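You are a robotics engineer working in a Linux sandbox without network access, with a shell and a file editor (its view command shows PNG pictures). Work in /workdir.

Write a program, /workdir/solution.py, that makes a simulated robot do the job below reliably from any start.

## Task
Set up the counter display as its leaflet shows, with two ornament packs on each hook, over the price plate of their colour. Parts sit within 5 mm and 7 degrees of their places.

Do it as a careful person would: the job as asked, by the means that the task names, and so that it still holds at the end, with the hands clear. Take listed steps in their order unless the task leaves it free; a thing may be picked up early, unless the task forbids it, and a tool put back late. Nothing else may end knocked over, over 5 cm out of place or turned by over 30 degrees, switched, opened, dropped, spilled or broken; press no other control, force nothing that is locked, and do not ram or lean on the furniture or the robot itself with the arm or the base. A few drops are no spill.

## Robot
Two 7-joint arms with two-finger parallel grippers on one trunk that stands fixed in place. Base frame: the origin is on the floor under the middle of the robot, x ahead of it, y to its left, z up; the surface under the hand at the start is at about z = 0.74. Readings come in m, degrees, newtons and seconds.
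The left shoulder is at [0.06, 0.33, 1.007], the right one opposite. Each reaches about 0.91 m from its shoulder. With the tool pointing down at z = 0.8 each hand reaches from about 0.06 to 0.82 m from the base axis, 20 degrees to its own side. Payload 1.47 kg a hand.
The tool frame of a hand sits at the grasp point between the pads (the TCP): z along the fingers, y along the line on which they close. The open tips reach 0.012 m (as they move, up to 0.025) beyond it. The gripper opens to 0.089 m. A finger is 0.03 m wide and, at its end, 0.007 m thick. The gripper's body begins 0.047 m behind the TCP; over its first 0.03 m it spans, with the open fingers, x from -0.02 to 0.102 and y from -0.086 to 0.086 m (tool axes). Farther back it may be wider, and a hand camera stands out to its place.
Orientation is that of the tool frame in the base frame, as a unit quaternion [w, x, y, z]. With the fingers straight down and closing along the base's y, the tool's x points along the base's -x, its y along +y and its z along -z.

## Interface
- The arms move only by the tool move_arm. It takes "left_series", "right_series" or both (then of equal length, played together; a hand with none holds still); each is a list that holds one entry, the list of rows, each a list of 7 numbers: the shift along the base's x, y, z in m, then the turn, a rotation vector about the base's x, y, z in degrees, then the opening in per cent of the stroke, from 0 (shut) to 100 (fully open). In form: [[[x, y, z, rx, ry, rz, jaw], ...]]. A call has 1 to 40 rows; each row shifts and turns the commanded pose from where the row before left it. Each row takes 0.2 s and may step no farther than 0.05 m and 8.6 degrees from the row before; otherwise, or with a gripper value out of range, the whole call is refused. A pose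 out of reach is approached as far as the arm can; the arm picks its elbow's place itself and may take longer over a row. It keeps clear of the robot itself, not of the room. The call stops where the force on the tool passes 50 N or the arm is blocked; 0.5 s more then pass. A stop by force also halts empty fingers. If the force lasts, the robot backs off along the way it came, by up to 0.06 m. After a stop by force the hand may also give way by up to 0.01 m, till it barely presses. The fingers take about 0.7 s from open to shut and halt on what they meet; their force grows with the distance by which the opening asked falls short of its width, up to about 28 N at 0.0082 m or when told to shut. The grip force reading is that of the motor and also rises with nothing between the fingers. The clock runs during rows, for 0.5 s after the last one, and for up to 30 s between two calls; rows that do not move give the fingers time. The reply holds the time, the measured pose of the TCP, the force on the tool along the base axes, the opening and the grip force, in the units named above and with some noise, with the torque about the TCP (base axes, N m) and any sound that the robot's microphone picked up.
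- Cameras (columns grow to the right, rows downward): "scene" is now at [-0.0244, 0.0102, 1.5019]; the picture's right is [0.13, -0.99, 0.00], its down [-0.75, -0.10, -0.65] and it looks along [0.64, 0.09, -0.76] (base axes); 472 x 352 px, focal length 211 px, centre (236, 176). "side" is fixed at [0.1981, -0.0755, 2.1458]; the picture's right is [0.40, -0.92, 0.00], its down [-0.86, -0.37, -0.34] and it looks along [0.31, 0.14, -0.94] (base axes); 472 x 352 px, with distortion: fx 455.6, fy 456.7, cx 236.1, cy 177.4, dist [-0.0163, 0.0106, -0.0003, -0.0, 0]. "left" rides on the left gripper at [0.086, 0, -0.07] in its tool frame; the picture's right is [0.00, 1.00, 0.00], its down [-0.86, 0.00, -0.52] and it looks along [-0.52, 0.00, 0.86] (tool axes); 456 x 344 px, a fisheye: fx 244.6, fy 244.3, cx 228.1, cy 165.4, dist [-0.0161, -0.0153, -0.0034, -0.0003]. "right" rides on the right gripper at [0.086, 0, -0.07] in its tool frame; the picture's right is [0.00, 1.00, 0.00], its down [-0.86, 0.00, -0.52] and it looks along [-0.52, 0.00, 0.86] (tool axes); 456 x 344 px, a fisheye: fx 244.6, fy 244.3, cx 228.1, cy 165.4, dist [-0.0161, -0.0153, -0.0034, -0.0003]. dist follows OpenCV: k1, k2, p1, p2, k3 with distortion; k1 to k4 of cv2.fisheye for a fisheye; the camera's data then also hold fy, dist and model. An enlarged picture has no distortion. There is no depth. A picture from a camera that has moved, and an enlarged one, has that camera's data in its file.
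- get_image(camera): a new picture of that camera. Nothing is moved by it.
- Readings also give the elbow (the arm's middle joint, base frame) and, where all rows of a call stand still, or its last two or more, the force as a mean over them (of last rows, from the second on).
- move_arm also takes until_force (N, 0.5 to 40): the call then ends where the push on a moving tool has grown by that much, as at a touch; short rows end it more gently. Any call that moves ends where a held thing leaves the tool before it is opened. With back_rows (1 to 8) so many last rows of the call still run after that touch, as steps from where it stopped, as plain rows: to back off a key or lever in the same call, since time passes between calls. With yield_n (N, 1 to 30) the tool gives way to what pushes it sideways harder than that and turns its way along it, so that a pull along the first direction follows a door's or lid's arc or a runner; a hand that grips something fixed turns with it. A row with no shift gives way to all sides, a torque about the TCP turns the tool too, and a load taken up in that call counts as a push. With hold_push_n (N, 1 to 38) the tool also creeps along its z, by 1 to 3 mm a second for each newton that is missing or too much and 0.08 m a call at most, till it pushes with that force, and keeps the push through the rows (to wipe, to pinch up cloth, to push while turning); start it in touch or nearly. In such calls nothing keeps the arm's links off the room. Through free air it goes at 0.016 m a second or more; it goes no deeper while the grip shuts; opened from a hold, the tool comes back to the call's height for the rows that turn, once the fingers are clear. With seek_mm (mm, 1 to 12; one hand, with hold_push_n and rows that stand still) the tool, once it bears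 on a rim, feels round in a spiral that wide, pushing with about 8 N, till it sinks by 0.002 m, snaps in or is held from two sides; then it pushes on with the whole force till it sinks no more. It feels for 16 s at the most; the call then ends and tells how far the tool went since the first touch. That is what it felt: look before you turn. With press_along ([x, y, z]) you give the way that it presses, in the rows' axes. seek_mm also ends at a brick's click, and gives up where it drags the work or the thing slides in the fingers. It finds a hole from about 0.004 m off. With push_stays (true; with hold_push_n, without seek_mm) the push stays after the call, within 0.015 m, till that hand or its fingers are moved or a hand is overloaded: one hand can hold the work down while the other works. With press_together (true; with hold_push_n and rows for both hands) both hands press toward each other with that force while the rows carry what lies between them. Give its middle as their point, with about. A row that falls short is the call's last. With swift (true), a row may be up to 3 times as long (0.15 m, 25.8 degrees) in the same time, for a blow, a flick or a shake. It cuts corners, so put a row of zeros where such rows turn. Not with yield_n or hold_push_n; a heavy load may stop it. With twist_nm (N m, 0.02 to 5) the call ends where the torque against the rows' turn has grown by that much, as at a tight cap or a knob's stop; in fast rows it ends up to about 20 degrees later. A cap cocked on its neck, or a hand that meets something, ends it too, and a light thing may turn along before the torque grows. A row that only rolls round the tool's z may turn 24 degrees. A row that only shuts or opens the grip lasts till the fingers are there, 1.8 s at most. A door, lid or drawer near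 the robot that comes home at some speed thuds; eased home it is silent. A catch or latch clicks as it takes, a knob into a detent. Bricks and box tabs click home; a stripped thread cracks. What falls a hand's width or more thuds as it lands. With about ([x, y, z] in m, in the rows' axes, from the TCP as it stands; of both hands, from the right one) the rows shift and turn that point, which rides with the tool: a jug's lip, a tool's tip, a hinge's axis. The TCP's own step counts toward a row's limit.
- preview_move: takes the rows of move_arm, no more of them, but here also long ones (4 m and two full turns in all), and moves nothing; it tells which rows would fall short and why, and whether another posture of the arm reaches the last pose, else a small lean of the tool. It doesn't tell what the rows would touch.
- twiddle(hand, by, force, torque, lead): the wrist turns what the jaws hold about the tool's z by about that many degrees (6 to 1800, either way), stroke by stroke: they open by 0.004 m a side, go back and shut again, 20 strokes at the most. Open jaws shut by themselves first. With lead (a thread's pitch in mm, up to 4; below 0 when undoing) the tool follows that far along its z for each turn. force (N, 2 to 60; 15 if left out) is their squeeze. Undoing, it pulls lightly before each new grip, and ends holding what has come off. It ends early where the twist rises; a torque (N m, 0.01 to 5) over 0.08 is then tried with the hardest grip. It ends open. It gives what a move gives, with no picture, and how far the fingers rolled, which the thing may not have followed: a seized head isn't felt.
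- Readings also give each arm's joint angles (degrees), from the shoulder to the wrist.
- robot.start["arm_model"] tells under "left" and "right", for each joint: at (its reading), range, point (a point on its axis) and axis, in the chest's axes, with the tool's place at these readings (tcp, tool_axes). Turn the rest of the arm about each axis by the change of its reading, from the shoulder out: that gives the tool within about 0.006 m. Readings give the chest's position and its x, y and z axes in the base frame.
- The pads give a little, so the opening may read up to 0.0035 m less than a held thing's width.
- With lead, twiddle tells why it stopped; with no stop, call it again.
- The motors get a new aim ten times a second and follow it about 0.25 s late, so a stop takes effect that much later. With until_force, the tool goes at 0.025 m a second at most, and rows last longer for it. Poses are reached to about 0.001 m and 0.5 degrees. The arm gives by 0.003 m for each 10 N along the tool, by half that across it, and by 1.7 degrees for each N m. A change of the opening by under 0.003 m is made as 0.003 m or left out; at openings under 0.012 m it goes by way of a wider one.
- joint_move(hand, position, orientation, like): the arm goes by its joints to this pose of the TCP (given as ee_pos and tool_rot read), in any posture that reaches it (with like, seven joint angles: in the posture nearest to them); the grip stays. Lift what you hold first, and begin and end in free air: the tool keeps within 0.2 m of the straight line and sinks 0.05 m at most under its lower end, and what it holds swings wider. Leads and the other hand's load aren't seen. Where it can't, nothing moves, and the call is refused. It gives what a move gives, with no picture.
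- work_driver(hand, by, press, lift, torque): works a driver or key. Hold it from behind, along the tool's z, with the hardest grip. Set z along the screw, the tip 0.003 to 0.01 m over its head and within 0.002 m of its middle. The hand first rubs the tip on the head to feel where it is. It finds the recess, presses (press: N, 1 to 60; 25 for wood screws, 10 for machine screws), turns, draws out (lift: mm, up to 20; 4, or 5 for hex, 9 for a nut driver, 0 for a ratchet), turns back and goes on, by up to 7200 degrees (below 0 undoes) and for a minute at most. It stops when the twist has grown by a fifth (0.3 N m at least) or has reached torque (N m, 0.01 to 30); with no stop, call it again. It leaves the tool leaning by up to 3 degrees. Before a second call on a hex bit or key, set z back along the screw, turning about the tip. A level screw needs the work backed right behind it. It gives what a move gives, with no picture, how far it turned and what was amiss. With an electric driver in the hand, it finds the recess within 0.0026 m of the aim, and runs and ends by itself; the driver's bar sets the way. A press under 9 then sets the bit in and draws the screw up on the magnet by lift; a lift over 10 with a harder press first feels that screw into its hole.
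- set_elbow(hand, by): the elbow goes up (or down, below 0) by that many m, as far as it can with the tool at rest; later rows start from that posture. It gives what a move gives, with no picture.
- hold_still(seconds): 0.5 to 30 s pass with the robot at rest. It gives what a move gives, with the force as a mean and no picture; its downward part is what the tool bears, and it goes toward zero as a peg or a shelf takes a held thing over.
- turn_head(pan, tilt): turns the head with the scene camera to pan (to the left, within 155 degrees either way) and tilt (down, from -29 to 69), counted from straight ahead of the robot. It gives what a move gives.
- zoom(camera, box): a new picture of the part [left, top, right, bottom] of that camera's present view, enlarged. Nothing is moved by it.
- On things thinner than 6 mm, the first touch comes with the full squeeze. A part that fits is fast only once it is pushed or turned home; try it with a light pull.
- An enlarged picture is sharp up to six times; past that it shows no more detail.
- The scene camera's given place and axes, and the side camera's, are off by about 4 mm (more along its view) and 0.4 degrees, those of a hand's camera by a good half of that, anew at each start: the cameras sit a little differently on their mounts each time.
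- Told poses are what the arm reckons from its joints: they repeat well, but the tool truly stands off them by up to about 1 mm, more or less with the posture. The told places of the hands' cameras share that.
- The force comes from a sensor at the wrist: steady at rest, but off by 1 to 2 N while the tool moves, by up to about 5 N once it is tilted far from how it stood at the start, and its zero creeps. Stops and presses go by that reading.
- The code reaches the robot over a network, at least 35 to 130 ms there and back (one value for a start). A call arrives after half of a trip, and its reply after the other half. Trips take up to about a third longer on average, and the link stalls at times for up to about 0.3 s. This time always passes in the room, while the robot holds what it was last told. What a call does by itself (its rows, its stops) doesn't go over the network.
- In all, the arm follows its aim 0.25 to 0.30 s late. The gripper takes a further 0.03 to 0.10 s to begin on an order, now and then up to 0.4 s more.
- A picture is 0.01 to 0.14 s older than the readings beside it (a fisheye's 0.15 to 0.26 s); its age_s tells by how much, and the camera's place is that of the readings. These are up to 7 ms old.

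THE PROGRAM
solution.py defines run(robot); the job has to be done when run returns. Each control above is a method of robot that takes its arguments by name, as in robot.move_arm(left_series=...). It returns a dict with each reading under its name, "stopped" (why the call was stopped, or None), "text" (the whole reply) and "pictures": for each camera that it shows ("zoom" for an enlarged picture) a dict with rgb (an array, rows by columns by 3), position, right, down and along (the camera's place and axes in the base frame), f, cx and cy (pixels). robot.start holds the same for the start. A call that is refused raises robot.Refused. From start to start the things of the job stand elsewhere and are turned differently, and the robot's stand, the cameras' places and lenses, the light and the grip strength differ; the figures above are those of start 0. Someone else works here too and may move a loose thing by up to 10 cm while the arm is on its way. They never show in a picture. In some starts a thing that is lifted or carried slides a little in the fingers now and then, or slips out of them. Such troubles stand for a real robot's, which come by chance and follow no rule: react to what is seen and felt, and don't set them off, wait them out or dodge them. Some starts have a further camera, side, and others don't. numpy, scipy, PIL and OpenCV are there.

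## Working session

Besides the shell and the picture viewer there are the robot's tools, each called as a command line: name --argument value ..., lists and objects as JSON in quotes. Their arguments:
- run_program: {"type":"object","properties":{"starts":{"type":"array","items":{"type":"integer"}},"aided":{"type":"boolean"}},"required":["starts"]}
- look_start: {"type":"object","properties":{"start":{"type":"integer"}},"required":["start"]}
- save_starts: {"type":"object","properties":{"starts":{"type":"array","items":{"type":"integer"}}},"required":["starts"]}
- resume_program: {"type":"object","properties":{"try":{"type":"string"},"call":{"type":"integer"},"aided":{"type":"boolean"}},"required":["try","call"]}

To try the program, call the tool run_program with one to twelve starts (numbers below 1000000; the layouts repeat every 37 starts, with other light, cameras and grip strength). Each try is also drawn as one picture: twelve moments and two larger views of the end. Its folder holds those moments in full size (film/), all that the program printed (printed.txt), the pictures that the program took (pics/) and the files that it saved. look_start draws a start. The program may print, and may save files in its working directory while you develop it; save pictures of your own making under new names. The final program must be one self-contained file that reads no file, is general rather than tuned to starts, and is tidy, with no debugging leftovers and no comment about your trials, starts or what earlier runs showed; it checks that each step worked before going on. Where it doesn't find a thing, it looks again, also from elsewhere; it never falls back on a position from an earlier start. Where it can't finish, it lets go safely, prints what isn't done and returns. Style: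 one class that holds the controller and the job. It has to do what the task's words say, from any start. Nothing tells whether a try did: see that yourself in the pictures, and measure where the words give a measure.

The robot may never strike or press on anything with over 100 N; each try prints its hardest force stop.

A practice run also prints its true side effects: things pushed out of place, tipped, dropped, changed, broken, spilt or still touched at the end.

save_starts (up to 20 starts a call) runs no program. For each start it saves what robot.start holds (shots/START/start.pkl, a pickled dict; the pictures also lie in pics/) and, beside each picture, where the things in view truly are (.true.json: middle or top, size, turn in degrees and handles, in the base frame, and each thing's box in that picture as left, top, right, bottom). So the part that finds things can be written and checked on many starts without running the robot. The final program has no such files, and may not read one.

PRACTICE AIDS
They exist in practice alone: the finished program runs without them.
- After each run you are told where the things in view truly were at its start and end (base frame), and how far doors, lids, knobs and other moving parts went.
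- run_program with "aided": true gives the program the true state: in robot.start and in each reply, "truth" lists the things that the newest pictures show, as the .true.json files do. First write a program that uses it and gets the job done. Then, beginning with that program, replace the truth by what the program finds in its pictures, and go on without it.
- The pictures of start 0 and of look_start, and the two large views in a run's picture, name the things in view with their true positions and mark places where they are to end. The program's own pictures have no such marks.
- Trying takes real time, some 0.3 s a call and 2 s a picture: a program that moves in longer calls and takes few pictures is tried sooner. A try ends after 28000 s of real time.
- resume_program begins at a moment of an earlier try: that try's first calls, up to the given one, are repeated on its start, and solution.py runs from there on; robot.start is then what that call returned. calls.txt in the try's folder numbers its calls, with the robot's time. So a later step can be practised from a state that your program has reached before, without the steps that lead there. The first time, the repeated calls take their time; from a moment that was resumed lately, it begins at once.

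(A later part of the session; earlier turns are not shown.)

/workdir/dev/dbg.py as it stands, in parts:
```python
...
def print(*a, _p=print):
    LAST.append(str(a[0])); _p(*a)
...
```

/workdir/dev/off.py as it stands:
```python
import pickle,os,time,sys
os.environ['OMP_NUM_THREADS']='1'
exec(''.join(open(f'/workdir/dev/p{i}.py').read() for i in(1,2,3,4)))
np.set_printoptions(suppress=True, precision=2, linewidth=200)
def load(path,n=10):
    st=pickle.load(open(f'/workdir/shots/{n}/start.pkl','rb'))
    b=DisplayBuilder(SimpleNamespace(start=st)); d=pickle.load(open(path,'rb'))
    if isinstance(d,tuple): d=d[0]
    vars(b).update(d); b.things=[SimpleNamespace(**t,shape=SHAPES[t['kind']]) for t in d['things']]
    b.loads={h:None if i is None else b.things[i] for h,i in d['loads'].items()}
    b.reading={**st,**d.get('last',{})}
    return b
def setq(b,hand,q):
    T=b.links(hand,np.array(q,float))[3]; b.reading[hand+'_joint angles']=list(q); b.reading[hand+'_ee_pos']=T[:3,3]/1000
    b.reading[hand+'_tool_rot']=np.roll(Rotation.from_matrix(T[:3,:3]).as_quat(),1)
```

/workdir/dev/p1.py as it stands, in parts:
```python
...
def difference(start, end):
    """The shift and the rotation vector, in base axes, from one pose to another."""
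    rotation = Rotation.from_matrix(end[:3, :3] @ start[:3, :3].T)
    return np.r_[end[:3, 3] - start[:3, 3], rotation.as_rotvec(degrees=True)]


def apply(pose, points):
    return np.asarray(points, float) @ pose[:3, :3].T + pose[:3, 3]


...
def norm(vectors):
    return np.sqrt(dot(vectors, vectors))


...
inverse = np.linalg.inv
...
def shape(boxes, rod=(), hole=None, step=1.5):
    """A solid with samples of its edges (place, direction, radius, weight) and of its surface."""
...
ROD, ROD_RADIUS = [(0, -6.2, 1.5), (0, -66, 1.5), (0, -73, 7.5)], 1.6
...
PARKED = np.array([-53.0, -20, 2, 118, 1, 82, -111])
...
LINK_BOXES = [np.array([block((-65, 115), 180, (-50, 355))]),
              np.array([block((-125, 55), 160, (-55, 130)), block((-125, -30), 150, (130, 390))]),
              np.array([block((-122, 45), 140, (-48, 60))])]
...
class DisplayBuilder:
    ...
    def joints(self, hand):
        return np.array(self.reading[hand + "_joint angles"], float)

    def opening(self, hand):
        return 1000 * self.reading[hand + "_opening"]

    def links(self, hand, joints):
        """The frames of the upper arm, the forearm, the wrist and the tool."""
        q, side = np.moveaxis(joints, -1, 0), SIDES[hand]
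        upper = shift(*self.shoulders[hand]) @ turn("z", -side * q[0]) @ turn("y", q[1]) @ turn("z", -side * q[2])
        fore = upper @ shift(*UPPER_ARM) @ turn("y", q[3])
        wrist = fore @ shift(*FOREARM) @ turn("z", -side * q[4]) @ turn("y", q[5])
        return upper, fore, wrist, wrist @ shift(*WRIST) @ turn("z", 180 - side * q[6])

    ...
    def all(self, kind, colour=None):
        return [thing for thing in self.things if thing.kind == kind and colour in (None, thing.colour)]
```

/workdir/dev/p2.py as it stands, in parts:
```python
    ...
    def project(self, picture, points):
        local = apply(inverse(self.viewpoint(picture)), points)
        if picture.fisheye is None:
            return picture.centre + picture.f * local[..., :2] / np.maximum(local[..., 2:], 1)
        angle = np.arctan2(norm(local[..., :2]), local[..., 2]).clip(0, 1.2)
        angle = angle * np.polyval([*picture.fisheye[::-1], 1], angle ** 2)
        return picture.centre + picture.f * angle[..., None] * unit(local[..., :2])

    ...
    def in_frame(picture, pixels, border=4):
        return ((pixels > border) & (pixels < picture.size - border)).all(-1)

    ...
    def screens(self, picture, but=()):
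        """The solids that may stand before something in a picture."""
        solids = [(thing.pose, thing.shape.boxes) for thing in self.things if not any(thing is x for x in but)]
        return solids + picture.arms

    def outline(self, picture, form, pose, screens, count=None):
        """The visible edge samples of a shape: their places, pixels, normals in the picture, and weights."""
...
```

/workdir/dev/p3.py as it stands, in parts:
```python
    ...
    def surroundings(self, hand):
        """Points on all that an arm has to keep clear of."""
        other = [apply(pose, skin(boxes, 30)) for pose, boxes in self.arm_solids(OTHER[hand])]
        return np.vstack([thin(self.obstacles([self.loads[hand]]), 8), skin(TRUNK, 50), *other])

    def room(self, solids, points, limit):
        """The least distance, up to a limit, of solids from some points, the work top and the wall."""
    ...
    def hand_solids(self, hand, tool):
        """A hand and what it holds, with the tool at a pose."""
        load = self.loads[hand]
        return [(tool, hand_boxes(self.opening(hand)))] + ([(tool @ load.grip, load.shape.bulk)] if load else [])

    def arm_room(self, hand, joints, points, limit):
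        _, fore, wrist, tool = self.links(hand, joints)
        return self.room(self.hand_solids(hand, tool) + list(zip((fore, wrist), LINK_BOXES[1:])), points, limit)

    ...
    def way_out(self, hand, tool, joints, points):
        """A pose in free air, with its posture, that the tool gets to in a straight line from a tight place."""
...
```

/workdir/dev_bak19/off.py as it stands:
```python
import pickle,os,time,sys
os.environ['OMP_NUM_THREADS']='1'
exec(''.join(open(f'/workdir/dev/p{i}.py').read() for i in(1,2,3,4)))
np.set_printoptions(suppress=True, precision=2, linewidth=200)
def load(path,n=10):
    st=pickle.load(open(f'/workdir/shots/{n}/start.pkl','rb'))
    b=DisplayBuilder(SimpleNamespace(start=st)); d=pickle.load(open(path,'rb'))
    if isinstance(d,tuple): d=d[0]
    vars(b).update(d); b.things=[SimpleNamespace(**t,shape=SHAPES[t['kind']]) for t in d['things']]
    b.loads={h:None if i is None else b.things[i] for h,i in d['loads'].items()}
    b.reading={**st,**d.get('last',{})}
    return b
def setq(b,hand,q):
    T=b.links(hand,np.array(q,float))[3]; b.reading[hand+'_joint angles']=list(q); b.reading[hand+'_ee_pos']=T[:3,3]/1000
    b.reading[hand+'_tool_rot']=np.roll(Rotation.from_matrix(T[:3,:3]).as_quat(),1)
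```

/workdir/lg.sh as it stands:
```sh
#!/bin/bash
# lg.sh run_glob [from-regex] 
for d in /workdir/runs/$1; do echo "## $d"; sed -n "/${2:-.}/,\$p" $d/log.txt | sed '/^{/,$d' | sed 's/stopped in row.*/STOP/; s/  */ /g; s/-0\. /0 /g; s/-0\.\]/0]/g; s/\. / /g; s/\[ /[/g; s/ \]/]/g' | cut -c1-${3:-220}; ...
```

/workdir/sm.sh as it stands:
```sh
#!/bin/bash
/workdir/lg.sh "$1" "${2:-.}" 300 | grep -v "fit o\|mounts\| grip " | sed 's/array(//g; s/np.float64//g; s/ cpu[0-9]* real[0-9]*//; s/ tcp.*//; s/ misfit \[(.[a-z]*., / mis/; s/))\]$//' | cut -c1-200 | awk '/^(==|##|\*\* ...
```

run_program --starts '[39,40,41,43,44,45,46,85]'

```text
start 39: the program ran to its end; ended at 589 s after 369 calls; force stops 0; side effects: none; picture: runs/021_start39/film.png
truly, at the start (base frame, m): display base middle [0.51, -0.063, 0.763], turned -92.0 degrees; slotted upright middle [0.648, 0.198, 0.82], turned -93.0 degrees; slotted upright middle [0.645, 0.128, 0.82], turned 87.0 degrees; notched crossbar middle [0.389, -0.146, 0.755], turned -92.0 degrees; bar hook middle [0.636, -0.04, 0.755], turned -160.0 degrees; snowflake ornament pack middle [0.488, -0.314, 0.778], turned 155.0 degrees; snowflake ornament pack middle [0.644, -0.299, 0.778], turned -152.0 degrees; price plate middle [0.562, 0.168, 0.76], turned -93.0 degrees; bar hook middle [0.399, 0.077, 0.755], turned -6.0 degrees; penguin ornament pack middle [0.363, -0.369, 0.778], turned -141.0 degrees; penguin ornament pack middle [0.476, -0.417, 0.778], turned -25.0 degrees; price plate middle [0.602, 0.166, 0.76], turned -93.0 degrees; bar hook middle [0.466, 0.298, 0.755], turned -130.0 degrees; star ornament pack middle [0.569, -0.294, 0.778], turned -105.0 degrees; star ornament pack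 middle [0.338, -0.29, 0.778], turned 61.0 degrees; price plate middle [0.522, 0.17, 0.76], turned -93.0 degrees
truly, at the end (base frame, m): display base middle [0.51, -0.063, 0.763], turned -92.0 degrees; slotted upright middle [0.555, 0.064, 0.827], turned -92.0 degrees; slotted upright middle [0.545, -0.192, 0.827], turned 88.0 degrees; notched crossbar middle [0.55, -0.064, 0.893], turned 88.0 degrees; bar hook middle [0.519, 0.012, 0.897], turned -92.0 degrees; snowflake ornament pack middle [0.488, -0.314, 0.778], turned 155.0 degrees; snowflake ornament pack middle [0.644, -0.299, 0.778], turned -152.0 degrees; price plate middle [0.458, 0.014, 0.767], turned -92.0 degrees; bar hook middle [0.516, -0.064, 0.898], turned -91.0 degrees; penguin ornament pack middle [0.363, -0.369, 0.778], turned -141.0 degrees; penguin ornament pack middle [0.476, -0.417, 0.778], turned -25.0 degrees; price plate middle [0.455, -0.06, 0.767], turned -93.0 degrees; bar hook middle [0.513, -0.137, 0.897], turned -92.0 degrees; star ornament pack middle [0.569, -0.294, 0.778], turned -105.0 degrees; star ornament pack middle [0.338, -0.29, 0.778], turned 61.0 degrees; price plate middle [0.52, 0.169, 0.76], turned -92.0 degrees
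Setback: there is no free way for the left arm.
Setback: there is no free way for the left arm.
Setback: there is no free way for the left arm.
Setback: there is no free way for the left arm.
Setback: there is no free way for the left arm.
END #369 pics 129 t589 cpu239 real1254

start 40: the program ran to its end; ended at 1158 s after 729 calls; force stops 0; side effects: none; picture: runs/021_start40/film.png
truly, at the start (base frame, m): display base middle [0.676, 0.023, 0.763], turned -88.0 degrees; slotted upright middle [0.724, 0.307, 0.82], turned -80.0 degrees; slotted upright middle [0.736, 0.238, 0.82], turned 100.0 degrees; notched crossbar middle [0.528, 0.038, 0.755], turned -80.0 degrees; bar hook middle [0.796, -0.014, 0.755], turned 29.0 degrees; snowflake ornament pack middle [0.663, -0.231, 0.778], turned 96.0 degrees; snowflake ornament pack middle [0.587, -0.202, 0.778], turned -40.0 degrees; price plate middle [0.646, 0.258, 0.76], turned -80.0 degrees; bar hook middle [0.88, 0.358, 0.755], turned -180.0 degrees; penguin ornament pack middle [0.682, -0.305, 0.778], turned 4.0 degrees; penguin ornament pack middle [0.815, -0.344, 0.778], turned -27.0 degrees; price plate middle [0.686, 0.265, 0.76], turned -80.0 degrees; bar hook middle [0.619, 0.408, 0.755], turned -170.0 degrees; star ornament pack middle [0.77, -0.267, 0.778], turned -9.0 degrees; star ornament pack middle [0.53, -0.155, 0.778], turned 112.0 degrees; price plate middle [0.607, 0.251, 0.76], turned -80.0 degrees
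truly, at the end (base frame, m): display base middle [0.676, 0.023, 0.763], turned -88.0 degrees; slotted upright middle [0.71, 0.153, 0.827], turned -88.0 degrees; slotted upright middle [0.721, -0.103, 0.827], turned 92.0 degrees; notched crossbar middle [0.714, 0.024, 0.893], turned 92.0 degrees; bar hook middle [0.677, 0.097, 0.896], turned -88.0 degrees; snowflake ornament pack middle [0.682, 0.097, 0.853], turned -87.0 degrees; snowflake ornament pack middle [0.664, 0.096, 0.852], turned 93.0 degrees; price plate middle [0.618, 0.096, 0.767], turned 92.0 degrees; bar hook middle [0.683, -0.052, 0.896], turned -88.0 degrees; penguin ornament pack middle [0.686, 0.023, 0.853], turned -87.0 degrees; penguin ornament pack middle [0.666, 0.022, 0.852], turned -87.0 degrees; price plate middle [0.621, 0.02, 0.767], turned -88.0 degrees; bar hook middle [0.68, 0.023, 0.896], turned -88.0 degrees; star ornament pack middle [0.668, -0.053, 0.852], turned -88.0 degrees; star ornament pack middle [0.691, -0.052, 0.853], turned 92.0 degrees; price plate middle [0.625, -0.055, 0.767], turned 93.0 degrees
The display is set up.
END #729 pics 231 t1158 cpu202 real1988

start 41: the program ran to its end; ended at 901 s after 657 calls; force stops 0; side effects: none; picture: runs/021_start41/film.png
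truly, at the start (base frame, m): display base middle [0.59, -0.073, 0.763], turned -90.0 degrees; slotted upright middle [0.689, 0.195, 0.82], turned -89.0 degrees; slotted upright middle [0.691, 0.125, 0.82], turned 91.0 degrees; notched crossbar middle [0.414, -0.042, 0.755], turned -84.0 degrees; bar hook middle [0.69, 0.026, 0.755], turned 172.0 degrees; snowflake ornament pack middle [0.567, -0.289, 0.778], turned 158.0 degrees; snowflake ornament pack middle [0.528, -0.461, 0.778], turned -103.0 degrees; price plate middle [0.605, 0.158, 0.76], turned -89.0 degrees; bar hook middle [0.425, 0.202, 0.755], turned 151.0 degrees; penguin ornament pack middle [0.67, -0.451, 0.778], turned -72.0 degrees; penguin ornament pack middle [0.513, -0.397, 0.778], turned 106.0 degrees; price plate middle [0.645, 0.159, 0.76], turned -89.0 degrees; bar hook middle [0.527, 0.262, 0.755], turned 88.0 degrees; star ornament pack middle [0.725, -0.361, 0.778], turned 153.0 degrees; star ornament pack middle [0.476, -0.242, 0.778], turned -22.0 degrees; price plate middle [0.565, 0.158, 0.76], turned -89.0 degrees
truly, at the end (base frame, m): display base middle [0.59, -0.073, 0.763], turned -90.0 degrees; slotted upright middle [0.629, 0.055, 0.827], turned -90.0 degrees; slotted upright middle [0.631, -0.201, 0.827], turned 90.0 degrees; notched crossbar middle [0.63, -0.072, 0.893], turned -90.0 degrees; bar hook middle [0.596, 0.003, 0.898], turned -90.0 degrees; snowflake ornament pack middle [0.567, -0.289, 0.778], turned 158.0 degrees; snowflake ornament pack middle [0.528, -0.461, 0.778], turned -103.0 degrees; price plate middle [0.534, 0.002, 0.767], turned -90.0 degrees; bar hook middle [0.596, -0.072, 0.898], turned -90.0 degrees; penguin ornament pack middle [0.67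, -0.451, 0.778], turned -72.0 degrees; penguin ornament pack middle [0.513, -0.397, 0.778], turned 106.0 degrees; price plate middle [0.478, -0.114, 0.763], turned -150.0 degrees; bar hook middle [0.596, -0.148, 0.898], turned -90.0 degrees; star ornament pack middle [0.725, -0.361, 0.778], turned 153.0 degrees; star ornament pack middle [0.476, -0.242, 0.778], turned -22.0 degrees; price plate middle [0.563, 0.157, 0.76], turned -89.0 degrees
Setback: the plate slipped out of the left hand.
Setback: there is no way to bring the plate to its place.
Setback: there is no way to bring the plate to its place.
Setback: no plate is found.
Setback: there is no way to bring the plate to its place.
END #657 pics 313 t901 cpu276 real1658

start 43: the program ran to its end; ended at 519 s after 323 calls; force stops 0; side effects: none; picture: runs/021_start43/film.png
truly, at the start (base frame, m): display base middle [0.66, 0.022, 0.763], turned -86.0 degrees; slotted upright middle [0.706, 0.294, 0.82], turned -92.0 degrees; slotted upright middle [0.704, 0.224, 0.82], turned 88.0 degrees; notched crossbar middle [0.487, -0.093, 0.755], turned -108.0 degrees; bar hook middle [0.457, 0.192, 0.755], turned 80.0 degrees; snowflake ornament pack middle [0.633, -0.231, 0.778], turned 81.0 degrees; snowflake ornament pack middle [0.571, -0.278, 0.778], turned 12.0 degrees; price plate middle [0.62, 0.261, 0.76], turned -92.0 degrees; bar hook middle [0.492, 0.296, 0.755], turned 29.0 degrees; penguin ornament pack middle [0.459, -0.267, 0.778], turned 165.0 degrees; penguin ornament pack middle [0.506, -0.329, 0.778], turned 52.0 degrees; price plate middle [0.66, 0.26, 0.76], turned -92.0 degrees; bar hook middle [0.675, 0.353, 0.755], turned -80.0 degrees; star ornament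 pack middle [0.692, -0.213, 0.778], turned 69.0 degrees; star ornament pack middle [0.709, -0.289, 0.778], turned -24.0 degrees; price plate middle [0.58, 0.262, 0.76], turned -92.0 degrees
truly, at the end (base frame, m): display base middle [0.66, 0.022, 0.763], turned -86.0 degrees; slotted upright middle [0.692, 0.152, 0.827], turned -86.0 degrees; slotted upright middle [0.708, -0.103, 0.827], turned 94.0 degrees; notched crossbar middle [0.7, 0.024, 0.893], turned 94.0 degrees; bar hook middle [0.513, 0.096, 0.745], turned 43.0 degrees; snowflake ornament pack middle [0.633, -0.231, 0.778], turned 81.0 degrees; snowflake ornament pack middle [0.571, -0.278, 0.778], turned 12.0 degrees; price plate middle [0.62, 0.261, 0.76], turned -92.0 degrees; bar hook middle [0.666, 0.022, 0.898], turned -86.0 degrees; penguin ornament pack middle [0.459, -0.267, 0.778], turned 165.0 degrees; penguin ornament pack middle [0.506, -0.329, 0.778], turned 52.0 degrees; price plate middle [0.66, 0.26, 0.76], turned -92.0 degrees; bar hook middle [0.661, 0.097, 0.898], turned -86.0 degrees; star ornament pack middle [0.692, -0.213, 0.778], turned 69.0 degrees; star ornament pack middle [0.709, -0.289, 0.778], turned -24.0 degrees; price plate middle [0.58, 0.262, 0.76], turned -92.0 degrees
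Setback: the hook slipped out of the left hand.
Setback: there is no way to bring the hook to its place.
Setback: there is no way to bring the hook to its place.
Setback: there is no way to bring the hook to its place.
Setback: there is no way to bring the hook to its place.
END #323 pics 143 t517 cpu183 real1070

start 44: the program ran to its end; ended at 586 s after 345 calls; force stops 0; side effects: stand hook is still touched; picture: runs/021_start44/film.png
truly, at the start (base frame, m): display base middle [0.511, -0.086, 0.763], turned -89.0 degrees; slotted upright middle [0.589, 0.216, 0.82], turned -84.0 degrees; slotted upright middle [0.596, 0.147, 0.82], turned 96.0 degrees; notched crossbar middle [0.383, -0.094, 0.755], turned -85.0 degrees; bar hook middle [0.409, 0.183, 0.755], turned 161.0 degrees; snowflake ornament pack middle [0.448, -0.365, 0.778], turned -41.0 degrees; snowflake ornament pack middle [0.655, -0.155, 0.778], turned -114.0 degrees; price plate middle [0.508, 0.173, 0.76], turned -84.0 degrees; bar hook middle [0.37, 0.276, 0.755], turned 104.0 degrees; penguin ornament pack middle [0.357, -0.278, 0.778], turned 152.0 degrees; penguin ornament pack middle [0.517, -0.329, 0.778], turned -93.0 degrees; price plate middle [0.547, 0.177, 0.76], turned -84.0 degrees; bar hook middle [0.686, 0.235, 0.755], turned 13.0 degrees; star ornament pack middle [0.606, -0.267, 0.778], turned -3.0 degrees; star ornament pack middle [0.369, -0.367, 0.778], turned 51.0 degrees; price plate middle [0.468, 0.169, 0.76], turned -84.0 degrees
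truly, at the end (base frame, m): display base middle [0.511, -0.086, 0.763], turned -89.0 degrees; slotted upright middle [0.553, -0.213, 0.827], turned 91.0 degrees; slotted upright middle [0.549, 0.043, 0.827], turned -89.0 degrees; notched crossbar middle [0.551, -0.085, 0.893], turned 91.0 degrees; bar hook middle [0.516, -0.01, 0.898], turned -89.0 degrees; snowflake ornament pack middle [0.448, -0.365, 0.778], turned -41.0 degrees; snowflake ornament pack middle [0.655, -0.155, 0.778], turned -114.0 degrees; price plate middle [0.508, 0.173, 0.76], turned -84.0 degrees; bar hook middle [0.369, 0.277, 0.785], turned 106.0 degrees; penguin ornament pack middle [0.357, -0.278, 0.778], turned 152.0 degrees; penguin ornament pack middle [0.517, -0.329, 0.778], turned -93.0 degrees; price plate middle [0.547, 0.177, 0.76], turned -84.0 degrees; bar hook middle [0.647, 0.139, 0.747], turned -168.0 degrees; star ornament pack middle [0.606, -0.267, 0.778], turned -3.0 degrees; star ornament pack middle [0.369, -0.367, 0.778], turned 51.0 degrees; price plate middle [0.468, 0.169, 0.76], turned -84.0 degrees
Setback: the hook slipped out of the left hand.
Setback: there is no free way for the right arm.
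Setback: there is no free way for the right arm.
Setback: there is no free way for the right arm.
Setback: there is no free way for the right arm.
END #345 pics 158 t586 cpu309 real1213

start 45: the program ran to its end; ended at 878 s after 548 calls; force stops 0; side effects: stand ticket red is still touched; stand hook is still touched; picture: runs/021_start45/film.png
truly, at the start (base frame, m): display base middle [0.669, 0.062, 0.763], turned -100.0 degrees; slotted upright middle [0.745, 0.34, 0.82], turned -89.0 degrees; slotted upright middle [0.746, 0.27, 0.82], turned 91.0 degrees; notched crossbar middle [0.513, 0.104, 0.755], turned -105.0 degrees; bar hook middle [0.545, 0.283, 0.755], turned -71.0 degrees; snowflake ornament pack middle [0.638, -0.166, 0.778], turned -72.0 degrees; snowflake ornament pack middle [0.797, -0.057, 0.778], turned -16.0 degrees; price plate middle [0.66, 0.304, 0.76], turned -89.0 degrees; bar hook middle [0.842, 0.455, 0.755], turned 136.0 degrees; penguin ornament pack middle [0.594, -0.207, 0.778], turned -87.0 degrees; penguin ornament pack middle [0.701, -0.272, 0.778], turned -31.0 degrees; price plate middle [0.7, 0.304, 0.76], turned -89.0 degrees; bar hook middle [0.513, 0.47, 0.755], turned -81.0 degrees; star ornament pack middle [0.751, -0.215, 0.778], turned 80.0 degrees; star ornament pack middle [0.555, -0.141, 0.778], turned 127.0 degrees; price plate middle [0.62, 0.303, 0.76], turned -89.0 degrees
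truly, at the end (base frame, m): display base middle [0.669, 0.062, 0.763], turned -100.0 degrees; slotted upright middle [0.731, 0.182, 0.827], turned -100.0 degrees; slotted upright middle [0.686, -0.071, 0.827], turned 80.0 degrees; notched crossbar middle [0.708, 0.055, 0.893], turned 80.0 degrees; bar hook middle [0.687, 0.135, 0.896], turned -100.0 degrees; snowflake ornament pack middle [0.638, -0.166, 0.778], turned -72.0 degrees; snowflake ornament pack middle [0.797, -0.057, 0.778], turned -16.0 degrees; price plate middle [0.628, 0.146, 0.767], turned 80.0 degrees; bar hook middle [0.661, -0.012, 0.896], turned -100.0 degrees; penguin ornament pack middle [0.594, -0.207, 0.778], turned -87.0 degrees; penguin ornament pack middle [0.701, -0.272, 0.778], turned -31.0 degrees; price plate middle [0.615, 0.071, 0.802], turned 81.0 degrees; bar hook middle [0.675, 0.062, 0.896], turned -100.0 degrees; star ornament pack middle [0.751, -0.215, 0.778], turned 80.0 degrees; star ornament pack middle [0.555, -0.141, 0.778], turned 127.0 degrees; price plate middle [0.621, 0.303, 0.76], turned -89.0 degrees
Setback: the left arm stopped: stopped in row 2 (left hand): the force on the tool changed by as much as was asked; the commanded pose now lies on the row's line, as far along as the tool got.
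Setback: the left arm stopped: out of reach.
Setback: the left arm stopped: stopped in row 16 (left hand): the force on the tool changed by as much as was asked; the commanded pose now lies on the row's line, as far along as the tool got.
Setback: the left arm stopped: stopped in row 16 (left hand): the force on the tool changed by as much as was asked; the commanded pose now lies on the row's line, as far along as the tool got.
Setback: the left arm stopped: stopped in row 15 (left hand): the force on the tool changed by as much as was asked; the commanded pose now lies on the row's line, as far along as the tool got.
END #548 pics 211 t878 cpu175 real1617

start 46: the program ran to its end; ended at 1059 s after 688 calls; force stops 0; side effects: none; picture: runs/021_start46/film.png
truly, at the start (base frame, m): display base middle [0.626, 0.126, 0.763], turned -93.0 degrees; slotted upright middle [0.73, 0.393, 0.82], turned -94.0 degrees; slotted upright middle [0.726, 0.323, 0.82], turned 86.0 degrees; notched crossbar middle [0.484, 0.096, 0.755], turned -102.0 degrees; bar hook middle [0.822, 0.422, 0.755], turned 53.0 degrees; snowflake ornament pack middle [0.576, -0.161, 0.778], turned 66.0 degrees; snowflake ornament pack middle [0.458, -0.155, 0.778], turned -115.0 degrees; price plate middle [0.643, 0.363, 0.76], turned -94.0 degrees; bar hook middle [0.629, 0.513, 0.755], turned -38.0 degrees; penguin ornament pack middle [0.757, 0.177, 0.778], turned 35.0 degrees; penguin ornament pack middle [0.518, -0.162, 0.778], turned -104.0 degrees; price plate middle [0.683, 0.361, 0.76], turned -94.0 degrees; bar hook middle [0.549, 0.451, 0.755], turned 10.0 degrees; star ornament pack middle [0.644, -0.186, 0.778], turned -110.0 degrees; star ornament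 pack middle [0.703, -0.092, 0.778], turned -39.0 degrees; price plate middle [0.603, 0.366, 0.76], turned -94.0 degrees
truly, at the end (base frame, m): display base middle [0.626, 0.126, 0.763], turned -93.0 degrees; slotted upright middle [0.671, 0.251, 0.827], turned -93.0 degrees; slotted upright middle [0.658, -0.004, 0.827], turned 87.0 degrees; notched crossbar middle [0.664, 0.124, 0.893], turned 87.0 degrees; bar hook middle [0.629, 0.126, 0.896], turned -93.0 degrees; snowflake ornament pack middle [0.618, 0.201, 0.851], turned -93.0 degrees; snowflake ornament pack middle [0.64, 0.2, 0.853], turned -93.0 degrees; price plate middle [0.575, 0.203, 0.767], turned -93.0 degrees; bar hook middle [0.625, 0.05, 0.896], turned -93.0 degrees; penguin ornament pack middle [0.615, 0.126, 0.851], turned -94.0 degrees; penguin ornament pack middle [0.636, 0.126, 0.853], turned -93.0 degrees; price plate middle [0.571, 0.128, 0.767], turned -93.0 degrees; bar hook middle [0.633, 0.2, 0.896], turned -93.0 degrees; star ornament pack middle [0.631, 0.05, 0.853], turned 87.0 degrees; star ornament pack middle [0.609, 0.051, 0.851], turned 87.0 degrees; price plate middle [0.567, 0.054, 0.767], turned 87.0 degrees
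The display is set up.
END #688 pics 237 t1058 cpu175 real1843

start 85: the program ran to its end; ended at 1071 s after 666 calls; force stops 0; side effects: none; picture: runs/021_start85/film.png
truly, at the start (base frame, m): display base middle [0.701, 0.003, 0.763], turned -76.0 degrees; slotted upright middle [0.794, 0.271, 0.82], turned -92.0 degrees; slotted upright middle [0.792, 0.201, 0.82], turned 88.0 degrees; notched crossbar middle [0.547, -0.055, 0.755], turned -86.0 degrees; bar hook middle [0.593, 0.223, 0.755], turned -111.0 degrees; snowflake ornament pack middle [0.749, -0.246, 0.778], turned 129.0 degrees; snowflake ornament pack middle [0.588, -0.226, 0.778], turned -47.0 degrees; price plate middle [0.708, 0.239, 0.76], turned -92.0 degrees; bar hook middle [0.509, 0.12, 0.755], turned 86.0 degrees; penguin ornament pack middle [0.519, -0.243, 0.778], turned 162.0 degrees; penguin ornament pack middle [0.813, -0.247, 0.778], turned 170.0 degrees; price plate middle [0.748, 0.238, 0.76], turned -92.0 degrees; bar hook middle [0.593, 0.323, 0.755], turned -10.0 degrees; star ornament pack middle [0.65, -0.351, 0.778], turned 96.0 degrees; star ornament pack middle [0.667, -0.254, 0.778], turned -123.0 degrees; price plate middle [0.668, 0.241, 0.76], turned -92.0 degrees
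truly, at the end (base frame, m): display base middle [0.701, 0.003, 0.763], turned -76.0 degrees; slotted upright middle [0.708, 0.137, 0.827], turned -76.0 degrees; slotted upright middle [0.769, -0.112, 0.827], turned 104.0 degrees; notched crossbar middle [0.738, 0.012, 0.893], turned -76.0 degrees; bar hook middle [0.704, 0.003, 0.896], turned -76.0 degrees; snowflake ornament pack middle [0.673, 0.073, 0.851], turned 104.0 degrees; snowflake ornament pack middle [0.695, 0.078, 0.853], turned 105.0 degrees; price plate middle [0.63, 0.063, 0.767], turned -77.0 degrees; bar hook middle [0.686, 0.076, 0.896], turned -76.0 degrees; penguin ornament pack middle [0.712, 0.005, 0.853], turned -76.0 degrees; penguin ornament pack middle [0.69, -0.001, 0.851], turned 104.0 degrees; price plate middle [0.647, -0.01, 0.767], turned -76.0 degrees; bar hook middle [0.722, -0.07, 0.896], turned -76.0 degrees; star ornament pack middle [0.707, -0.073, 0.851], turned -76.0 degrees; star ornament pack middle [0.73, -0.068, 0.853], turned 103.0 degrees; price plate middle [0.665, -0.083, 0.767], turned 104.0 degrees
The display is set up.
END #666 pics 223 t1070 cpu178 real1859
```

```bash
cd /workdir; for s in 39 41 43 44 45; do ./sm.sh 021_start$s | sed 's/ | #[0-9]* stop/ /g; s/stopped in row.*tool got//' | awk 'BEGIN{n=0} /SETBACK/{if(!n){print prev2; print prev}; n=1} {if(n||/^##/)print; prev2=prev; prev=$0}' | cut -c1-420; done
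```

```text
## /workdir/runs/021_start39 |search o4 False missing ['upright'] weak [] |search o6 True missing [] weak [('upright', [643., 125., 753.]), 0.74, 0.9, 1.22)]
== #319 t507 plate red | pick left plate [600 164 745.] w 4 tilt 15 cost 6.6 1.5 8.8  1.5 8.5  1.5 7.0  1.5 8.8  1.5 1.3  | mis1.1, 1.6)] True
== #365 t578 plate green | pick left plate [520 170 745.] w 4 tilt 15 cost 3.0
** #369 SETBACK Setback: there is no free way for the left arm [[481.0, -28.0, 865.0], [300.0, -619.0, 1082.0]]
** #369 SETBACK Setback: there is no free way for the left arm [[481.0, -28.0, 865.0], [300.0, -619.0, 1082.0]]
** #369 SETBACK Setback: there is no free way for the left arm [[481.0, -28.0, 865.0], [300.0, -619.0, 1082.0]]
** #369 SETBACK Setback: there is no free way for the left arm [[481.0, -28.0, 865.0], [300.0, -619.0, 1082.0]]
** #369 SETBACK Setback: there is no free way for the left arm [[481.0, -28.0, 865.0], [300.0, -619.0, 1082.0]]
END #369 pics 129 t589
## /workdir/runs/021_start41 |search o4 False missing [] weak [] | aside hook [475 125.] | pick right hook [685 -8 740.] w 12.5 tilt 15 cost 5.6 2.5 3.3 
== #323 t525 plate blue | pick left plate [604 159 745.] w 4 tilt 15 cost 3.3 1.5 1.4  | mis0.8, 0.5)] True
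== #359 t590 plate red | pick left plate [644 159 745.] w 4 tilt 15 cost 6.5
** #378 SETBACK Setback: the plate slipped out of the left hand [[471.0, -81.0, 874.0], [299.0, -619.0, 1082.0]] | shares ba 0.94/0.68 up 0.91/0.52 up 0.90/0.52 ba 0.88/0.52 ho 0.89/0.63 ho 0.84/0.66 ho 0.89/0.65 pl 0.91/0.47 | mis0.6, 1.0), ('up', 0.4, 0.4), ('ba', 1.3, 3.0), ('ho', 0.8, 2.0), ('ho', 0.5, 2.3), ('ho', 1.3, 2.0), ('pl', 0.6, 0.5)] True |search o39 True missing [] weak [('plate', [675., -433., 740.]),
== #394 t641 plate red | pick right plate [675 -433 740.] w 46 tilt 30 cost 7.0
== #400 t655 plate red | aside plate [450 150.] | pick right plate [672 -432 740.] w 46 tilt 15 cost 9.2
== #407 t666 plate red
** #407 SETBACK Setback: there is no way to bring the plate to its place [[300.0, 619.0, 1083.0], [693.0, -408.0, 842.0]] | shares ba 0.95/0.68 up 0.92/0.52 up 0.89/0.52 ba 0.88/0.52 ho 0.89/0.63 ho 0.84/0.66 ho 0.90/0.64 pl 0.91/0.47 | mis0.6, 1.0), ('up', 0.4, 0.3), ('ba', 1.3, 3.0), ('ho', 0.8, 1.9), ('ho', 0.5, 2.3), ('ho', 1.4, 2.0), ('pl', 0.6, 0.5)] True |search o43 True missing ['plate'] weak [] |search o44 T
== #463 t711 plate red
** #463 SETBACK Setback: there is no way to bring the plate to its place [[300.0, 619.0, 1083.0], [300.0, -619.0, 1083.0]] | shares ba 0.96/0.68 up 0.93/0.52 up 0.90/0.52 ba 0.89/0.52 ho 0.88/0.63 ho 0.84/0.66 ho 0.88/0.65 pl 0.91/0.47 | mis0.6, 1.0), ('up', 0.4, 0.4), ('ba', 1.3, 3.0), ('ho', 0.8, 1.9), ('ho', 0.5, 2.3), ('ho', 1.3, 2.1), ('pl', 0.6, 0.5)] True |search o47 True missing ['plate'] weak [] |search o48 
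== #561 t808 plate red
** #561 SETBACK Setback: no plate is found [[300.0, 619.0, 1083.0], [299.0, -619.0, 1082.0]] | shares ba 0.95/0.68 up 0.91/0.52 up 0.90/0.52 ba 0.89/0.52 ho 0.88/0.63 ho 0.84/0.66 ho 0.89/0.65 pl 0.91/0.47 | mis0.6, 1.0), ('up', 0.4, 0.3), ('ba', 1.2, 3.0), ('ho', 0.9, 2.0), ('ho', 0.5, 2.3), ('ho', 1.3, 2.1), ('pl', 0.6, 0.5)] True |search o53 True missing ['plate'] weak [] |search o54 True missing ['plate'] weak []
== #657 t901 plate red
** #657 SETBACK Setback: there is no way to bring the plate to its place [[300.0, 619.0, 1083.0], [300.0, -619.0, 1083.0]]
END #657 pics 313 t901
## /workdir/runs/021_start43 |search o4 False missing [] weak []
== #151 t235 bar 0 | pick left bar [486 -93 744.] w 6 tilt 15 cost 2.7 1.5 1.2  | mis0.6, 1.0)] True
== #186 t297 hook blue | pick left hook [423 198 740.] w 12.5 tilt 15 cost 3.5
** #199 SETBACK Setback: the hook slipped out of the left hand [[526.0, 183.0, 873.0], [300.0, -619.0, 1082.0]] | shares ba 0.89/0.69 up 0.90/0.48 up 0.89/0.47 ba 0.85/0.62 | mis0.3, 0.2), ('up', 0.5, 0.2), ('ba', 1.0, 3.9)] True |search o20 True missing [] weak [('hook', [527., 130., 748.]), 0.76, 0.99, 0.81)]
== #213 t340 hook blue | pick left hook [710 359 740.] w 12.5 tilt 0 cost 3.6 1.5 2.6  | mis0.8, 0.3)] True
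== #246 t408 hook red | pick left hook [475 326 740.] w 12.5 tilt 15 cost 5.1 | REFUSED joint_move it found no way there; nothing moved | SLIDE 5.5 1.5 2.8  | mis1.2, 1.4)] True
== #282 t468 hook green
** #282 SETBACK Setback: there is no way to bring the hook to its place [[698.0, 44.0, 993.0], [655.0, -101.0, 972.0]] | shares ba 0.90/0.70 up 0.89/0.52 up 0.88/0.49 ba 0.84/0.57 ho 0.90/0.63 ho 0.91/0.66 | mis0.2, 0.3), ('up', 0.5, 0.3), ('ba', 0.6, 3.9), ('ho', 1.5, 1.8), ('ho', 1.1, 0.6)] True |search o30 True missing [] weak [('hook', [527., 130., 748.]), 0.75, 0.99, 0.81)]
== #299 t486 hook green
** #299 SETBACK Setback: there is no way to bring the hook to its place [[299.0, 619.0, 1083.0], [300.0, -619.0, 1082.0]] | shares ba 0.89/0.70 up 0.89/0.52 up 0.89/0.51 ba 0.84/0.57 ho 0.91/0.63 ho 0.91/0.66 | mis0.2, 0.3), ('up', 0.5, 0.3), ('ba', 0.6, 3.9), ('ho', 1.6, 1.8), ('ho', 1.0, 0.5)] True |search o32 True missing [] weak [('hook', [527., 130., 748.]), 0.76, 0.99, 0.81)]
== #311 t501 hook green
** #311 SETBACK Setback: there is no way to bring the hook to its place [[299.0, 619.0, 1083.0], [300.0, -619.0, 1082.0]] | shares ba 0.90/0.70 up 0.88/0.52 up 0.89/0.50 ba 0.82/0.57 ho 0.90/0.63 ho 0.91/0.66 | mis0.3, 0.3), ('up', 0.5, 0.3), ('ba', 0.7, 3.9), ('ho', 1.6, 1.8), ('ho', 1.0, 0.6)] True |search o34 True missing [] weak [('hook', [528., 130., 748.]), 0.77, 0.99, 0.81)]
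== #323 t517 hook green
** #323 SETBACK Setback: there is no way to bring the hook to its place [[299.0, 619.0, 1083.0], [300.0, -619.0, 1082.0]]
END #323 pics 143 t517
## /workdir/runs/021_start44 |search o4 False missing [] weak [('hook', [677., 268., 740.]), 0.66, 0.82, 2.11)]
== #183 t278 hook blue | pick right hook [398 150 740.] w 12.5 tilt 0 cost 3.0 | SLIDE 4.3 1.5 2.6  | mis1.2, 0.7)] True
== #220 t342 hook red | pick left hook [679 267 740.] w 12.5 tilt 0 cost 3.3
** #233 SETBACK Setback: the hook slipped out of the left hand [[667.0, 175.0, 947.0], [301.0, -618.0, 1084.0]] | shares ba 0.91/0.70 up 0.94/0.52 up 0.88/0.52 ba 0.91/0.59 ho 0.94/0.67 | mis0.6, 1.4), ('up', 0.4, 0.6), ('ba', 1.2, 2.5), ('ho', 0.7, 1.9)] True |search o24 True missing ['hook'] weak [] |search o25 True missing ['hook'] weak [] |search o26 True missing ['hook'] weak [] |search o27 True missing ['hook']
== #335 t532 hook red | pick right hook [337 267 740.] w 12.5 tilt 15 cost 3.7
** #345 SETBACK Setback: there is no free way for the right arm [[299.0, 619.0, 1083.0], [338.0, 261.0, 806.0]]
** #345 SETBACK Setback: there is no free way for the right arm [[299.0, 619.0, 1083.0], [338.0, 261.0, 806.0]]
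** #345 SETBACK Setback: there is no free way for the right arm [[299.0, 619.0, 1083.0], [338.0, 261.0, 806.0]]
** #345 SETBACK Setback: there is no free way for the right arm [[299.0, 619.0, 1083.0], [338.0, 261.0, 806.0]]
END #345 pics 158 t586
## /workdir/runs/021_start45 |search o4 False missing [] weak []
== #133 t188 upright -1 | SLIDE 16.9
== #136 t189 upright -1 3 3.8 
** #140 SETBACK Setback: the left arm stopped: STOP | misfit [] True
== #159 t214 upright -1
== #176 t241 upright -1 1.5 35.0  1.5 34.3  1.5 2.2  | mis0.4, 0.6)] True
== #198 t270 upright 1 | pick left upright [749 270 745.] w 20 tilt 15 cost 2.0 1.5 2.0  | mis0.9, 0.3)] True
== #230 t324 bar 0 | pick left bar [515 106 744.] w 6 tilt 30 cost 3.4 1.5 1.5  | mis1.0, 1.0)] True
== #264 t385 hook blue | pick left hook [579 295 740.] w 12.5 tilt 30 cost 4.6 1.5 2.5  | mis1.4, 1.3)] True
== #300 t449 hook red | pick left hook [549 476 740.] w 16.0 tilt 30 cost 9.0 | REFUSED joint_move it found no way there; nothing moved | REFUSED joint_move it found no way there; nothing moved | swing off l [18 21 -10 102 -69 11 -113.] [54 56 -81 74 -109 -38 -32.] | REFUSED joint_move it found no way there; nothing moved  149.2 out of reach
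** #320 SETBACK Setback: the left arm stopped: out of reach [[802.0, 155.0, 964.0], [300.0, -618.0, 1082.0]] | REFUSED joint_move it found no way there; nothing moved | swing off l [19 28 -48 85 -84 2 -40.] [28 56 -90 67 -100 -28 13.] | REFUSED joint_move it found no way there; nothing moved | shares ba 0.88/0.76 up 0.87/0.51 up 0.82/0.51 ba 0.86/0.59 ho 0.89/0.61 | mis0.5, 0.2), ('up', 0.5, 0.3), ('ba', 0.4, 3.2), (
== #338 t506 hook red | SLIDE 4.5 1.5 2.7  | mis0.9, 1.0)] True
== #360 t542 hook green | aside hook [525 285.] | pick left hook [820 430 740.] w 16.0 tilt 30 cost 7.6 | SLIDE 3.7 2.5 2.2 
== #387 t591 hook green | pick left hook [526 283 740.] w 12.5 tilt 30 cost 4.4 | SLIDE 8.5
== #406 t626 hook green | aside hook [525 -50.] | REFUSED joint_move it found no way there; nothing moved 2.5 3.3 
== #426 t662 hook green | pick right hook [525 -51 740.] w 12.5 tilt 15 cost 3.3 1.5 2.8  | mis1.1, 1.7)] True
== #462 t724 plate blue | pick left plate [661 303 745.] w 4 tilt 15 cost 2.9 1.5 1.3  | mis0.8, 0.9)] True
== #496 t787 plate red | pick left plate [701 304 745.] w 4 tilt 15 cost 6.4 10 14.4 
** #512 SETBACK Setback: the left arm stopped: STOP | shares ba 0.86/0.73 up 0.88/0.48 up 0.87/0.49 ba 0.88/0.49 ho 0.90/0.63 ho 0.85/0.63 ho 0.85/0.66 pl 0.86/0.54 | mis0.5, 0.1), ('up', 0.6, 0.8), ('ba', 0.7, 4.4), ('ho', 1.4, 2.2), ('ho', 1.5, 3.1), ('ho', 1.0, 2.1), ('pl', 0.4, 1.4)] True
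== #527 t835 plate red 10 14.0 
** #530 SETBACK Setback: the left arm stopped: STOP | shares ba 0.87/0.73 up 0.87/0.51 up 0.84/0.51 ba 0.88/0.51 ho 0.89/0.65 ho 0.88/0.64 ho 0.89/0.66 pl 0.85/0.54 | mis0.8, 0.1), ('up', 0.7, 0.5), ('ba', 0.4, 3.3), ('ho', 1.2, 1.3), ('ho', 1.4, 1.9), ('ho', 1.4, 1.7), ('pl', 0.5, 1.2)] True
== #545 t862 plate red 10 14.8 
** #548 SETBACK Setback: the left arm stopped: STOP
END #548 pics 211 t878
```

```bash
cd /workdir; cat > dev/crop.py <<'E'
exec(open('/workdir/dev/off.py').read())
import glob
def pics_of(path):
    d,pics=pickle.load(open(path,'rb'))
    return [SimpleNamespace(**{**p,'image':p['image'].astype(np.float32),'maps':{}}) for p in pics]
def crop(b,p,c,r=70,size=300,things=()):
    u=b.project(p,np.array([c],float))[0]; k=p.f/norm(np.array(c)-p.pose[:3,3])*r
    if not b.in_frame(p,u): return None
    s=size/2/k; im=cv2.warpAffine(p.image,np.array([[s,0,size/2-s*(u[0]-.5)],[0,s,size/2-s*(u[1]-.5)]]),(size,size),flags=cv2.INTER_CUBIC)[:,:,::-1].clip(0,255).astype('u1').copy()
    for th in things:
        for q in b.outline(p,th.shape,th.pose,b.screens(p,[th]))[1]: cv2.circle(im,tuple((((q-u)*s+size/2)*16).astype(int)),10,(255,0,255),-1,cv2.LINE_AA,4)
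    return im
def sheet(rows,name='/workdir/v/a.png'):
    rows=[np.hstack([i for i in r if i is not None]) for r in rows]; W=max(r.shape[1] for r in rows)
    cv2.imwrite(name,np.vstack([np.pad(r,((0,0),(0,W-r.shape[1]),(0,0))) for r in rows]))
E
ls runs/021_start4[134]/search*; cat > dev/t1.py <<'E'
exec(open('/workdir/dev/crop.py').read())
rows=[]
for s,c in((41,(478,-114,763)),(43,(513,96,745)),(44,(647,139,747))):
    fs=sorted(glob.glob(f'/workdir/runs/021_start{s}/search*_1.pkl'))[:4]; row=[]
    for f in fs:
        b=load(f)
        for i,p in enumerate(pics_of(f)[:3]):
            if (i or f==fs[0]) and len(row)<4:
                im=crop(b,p,c)
                if im is not None: row.append(im)
    rows.append(row)
sheet(rows)
E
cd dev; python3 t1.py
```

```text
runs/021_start41/search0077_0.pkl
runs/021_start41/search0394_1.pkl
runs/021_start41/search0422_1.pkl
runs/021_start41/search0443_1.pkl
runs/021_start41/search0463_1.pkl
runs/021_start41/search0475_1.pkl
runs/021_start41/search0497_1.pkl
runs/021_start41/search0517_1.pkl
runs/021_start41/search0539_1.pkl
runs/021_start41/search0561_1.pkl
runs/021_start41/search0573_1.pkl
runs/021_start41/search0593_1.pkl
runs/021_start41/search0612_1.pkl
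runs/021_start41/search0635_1.pkl
runs/021_start41/search0657_1.pkl
runs/021_start43/search0078_0.pkl
runs/021_start43/search0213_1.pkl
runs/021_start43/search0299_1.pkl
runs/021_start43/search0311_1.pkl
runs/021_start43/search0323_1.pkl
runs/021_start44/search0078_0.pkl
runs/021_start44/search0248_1.pkl
runs/021_start44/search0270_1.pkl
runs/021_start44/search0291_1.pkl
runs/021_start44/search0313_1.pkl
runs/021_start44/search0335_1.pkl
```

View /workdir/v/a.png

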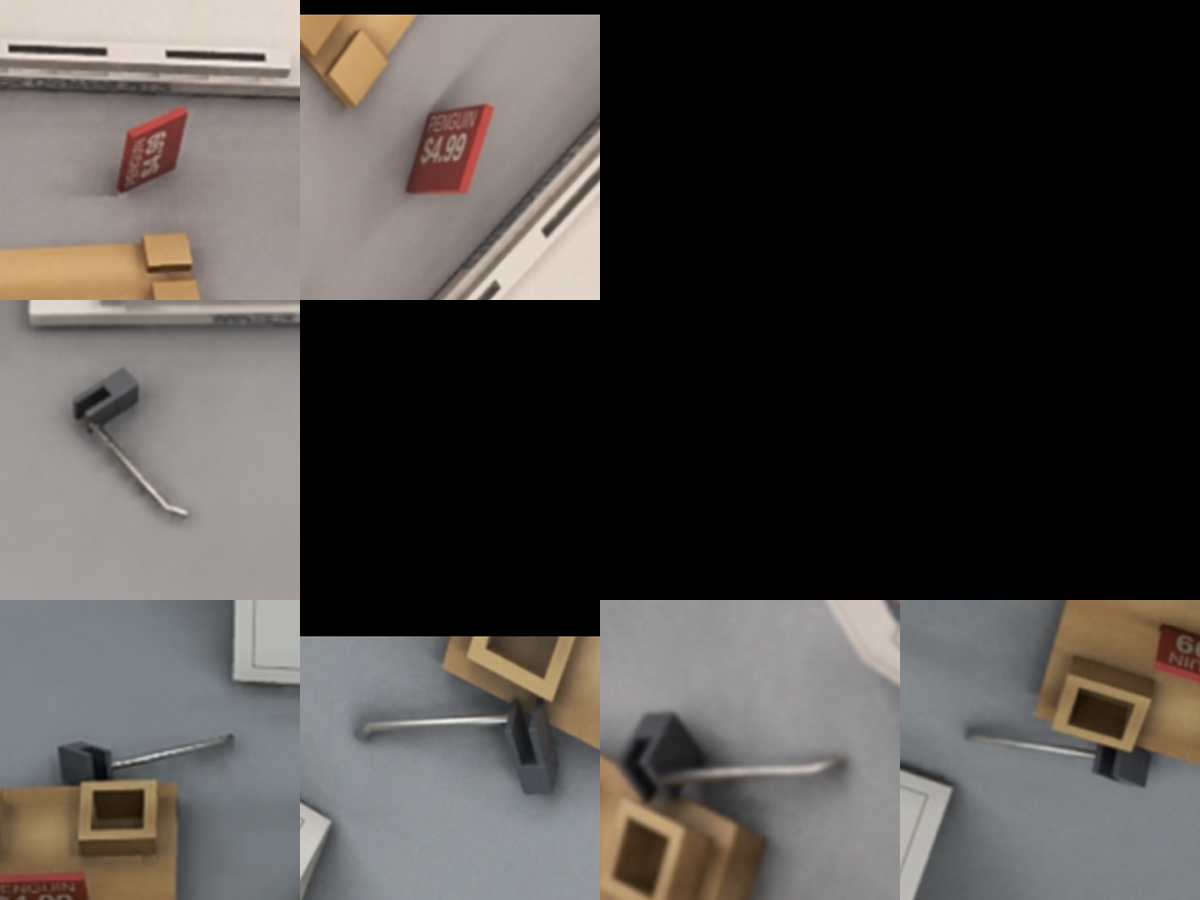

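```bash
cd /workdir; ls runs/021_start45/film | tail -4; python3 - <<'E'
import cv2,glob,numpy as np
im=cv2.imread('runs/021_start45/film.png'); print(im.shape)
h=im.shape[0]; cv2.imwrite('v/a.png',im[int(h*0.56):])
E
cd dev; cat > t1.py <<'E'
exec(open('off.py').read())
for s,n,hand in((39,369,'left'),(44,345,'right'),(45,548,'left')):
    b=load(f'/workdir/runs/021_start{s}/upset{n:04d}.pkl'); P=b.surroundings(hand); q=b.joints(hand); T=b.tool(hand)
    print(s,q,'room',b.arm_room(hand,q,P,36),'open',b.opening(hand), 'FK err',difference(T,b.links(hand,q)[3]))
    _,fore,wrist,tool=b.links(hand,q)
    for name,(pose,boxes) in zip(('hand','load') if b.loads[hand] else ('hand',),b.hand_solids(hand,T)): print(name,[round(b.room([(pose,x[None])],P,36),1) for x in boxes])
    print('links',[round(b.room([(f,x)],P,36),1) for f,x in zip((fore,wrist),LINK_BOXES[1:])])
    g,j=b.way_out(hand,T,q,P); print('gate',difference(T,g),b.arm_room(hand,j,P,36),j)
    print('parked room',b.arm_room(hand,PARKED,P,36))
    if s==45:
        for t in b.all('hook'): print(t.place,apply(inverse(T),apply(t.pose,ROD)))
        print(difference(np.eye(4),inverse(b.all('base')[0].pose)@T))
E
python3 t1.py
```

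```text
08_506s.png
09_704s.png
10_825s.png
11_878s.png
(1000, 1280, 3)
39 [ 85.   27.9 -54.  112.8  47.7  51.3 -87.9] room 0.0 open 18.1 FK err [-0.31 -0.63 -0.05  0.01 -0.02 -0.  ]
hand [np.float64(33.8), np.float64(36.0), np.float64(21.5), np.float64(24.1), np.float64(20.8), np.float64(22.5), np.float64(18.5), np.float64(18.2), np.float64(1.7), np.float64(21.2), np.float64(11.4), np.float64(15.6), np.float64(31.5), np.float64(36.0), np.float64(36.0), np.float64(36.0), np.float64(36.0)]
links [np.float64(0.0), np.float64(36.0)]
gate [0. 0. 0. 0. 0. 0.] 0.0 [ 85.   27.9 -54.  112.8  47.7  51.3 -87.9]
parked room 36.0
44 [ 93.   47.4 -40.6  89.6  53.1  51.  -74.8] room 0.0 open 12.9 FK err [ 0.52  0.07  0.44  0.03  0.04 -0.08]
hand [np.float64(36.0), np.float64(36.0), np.float64(36.0), np.float64(36.0), np.float64(36.0), np.float64(36.0), np.float64(36.0), np.float64(36.0), np.float64(36.0), np.float64(36.0), np.float64(36.0), np.float64(36.0), np.float64(36.0), np.float64(36.0), np.float64(36.0), np.float64(36.0), np.float64(36.0)]
load [np.float64(36.0), np.float64(30.3), np.float64(30.3), np.float64(30.2), np.float64(30.2)]
links [np.float64(0.0), np.float64(36.0)]
gate [0. 0. 0. 0. 0. 0.] 0.0 [ 93.   47.4 -40.6  89.6  53.1  51.  -74.8]
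parked room 36.0
45 [ 31.1  39.4  -0.6  82.7 -14.9  63.5 118.4] room 5.36192473100866 open 4.0 FK err [-0.49  0.08 -0.54 -0.07  0.08 -0.06]
hand [np.float64(36.0), np.float64(36.0), np.float64(36.0), np.float64(32.0), np.float64(34.6), np.float64(20.2), np.float64(26.3), np.float64(9.2), np.float64(27.6), np.float64(11.9), np.float64(5.3), np.float64(23.3), np.float64(32.5), np.float64(25.8), np.float64(36.0), np.float64(36.0), np.float64(36.0)]
load [np.float64(34.6)]
links [np.float64(36.0), np.float64(36.0)]
gate [ -3.42 -16.39 130.93   0.     0.     0.  ] 36.0 [ 23.03  36.25  15.29  67.11 -22.36  84.34 120.  ]
parked room 36.0
red [[ 23.99  91.16 -42.56]
 [ 23.91  31.41 -39.99]
 [ 25.26  24.16 -45.53]]
green [[-48.75  90.45 -61.39]
 [-48.91  30.72 -58.57]
 [-47.49  23.45 -64.06]]
blue [[ 95.58  91.7  -23.79]
 [ 96.15  31.95 -21.42]
 [ 97.66  24.74 -26.97]]
[  12.43  -54.85   96.7     0.77 -165.45   -0.82]
```

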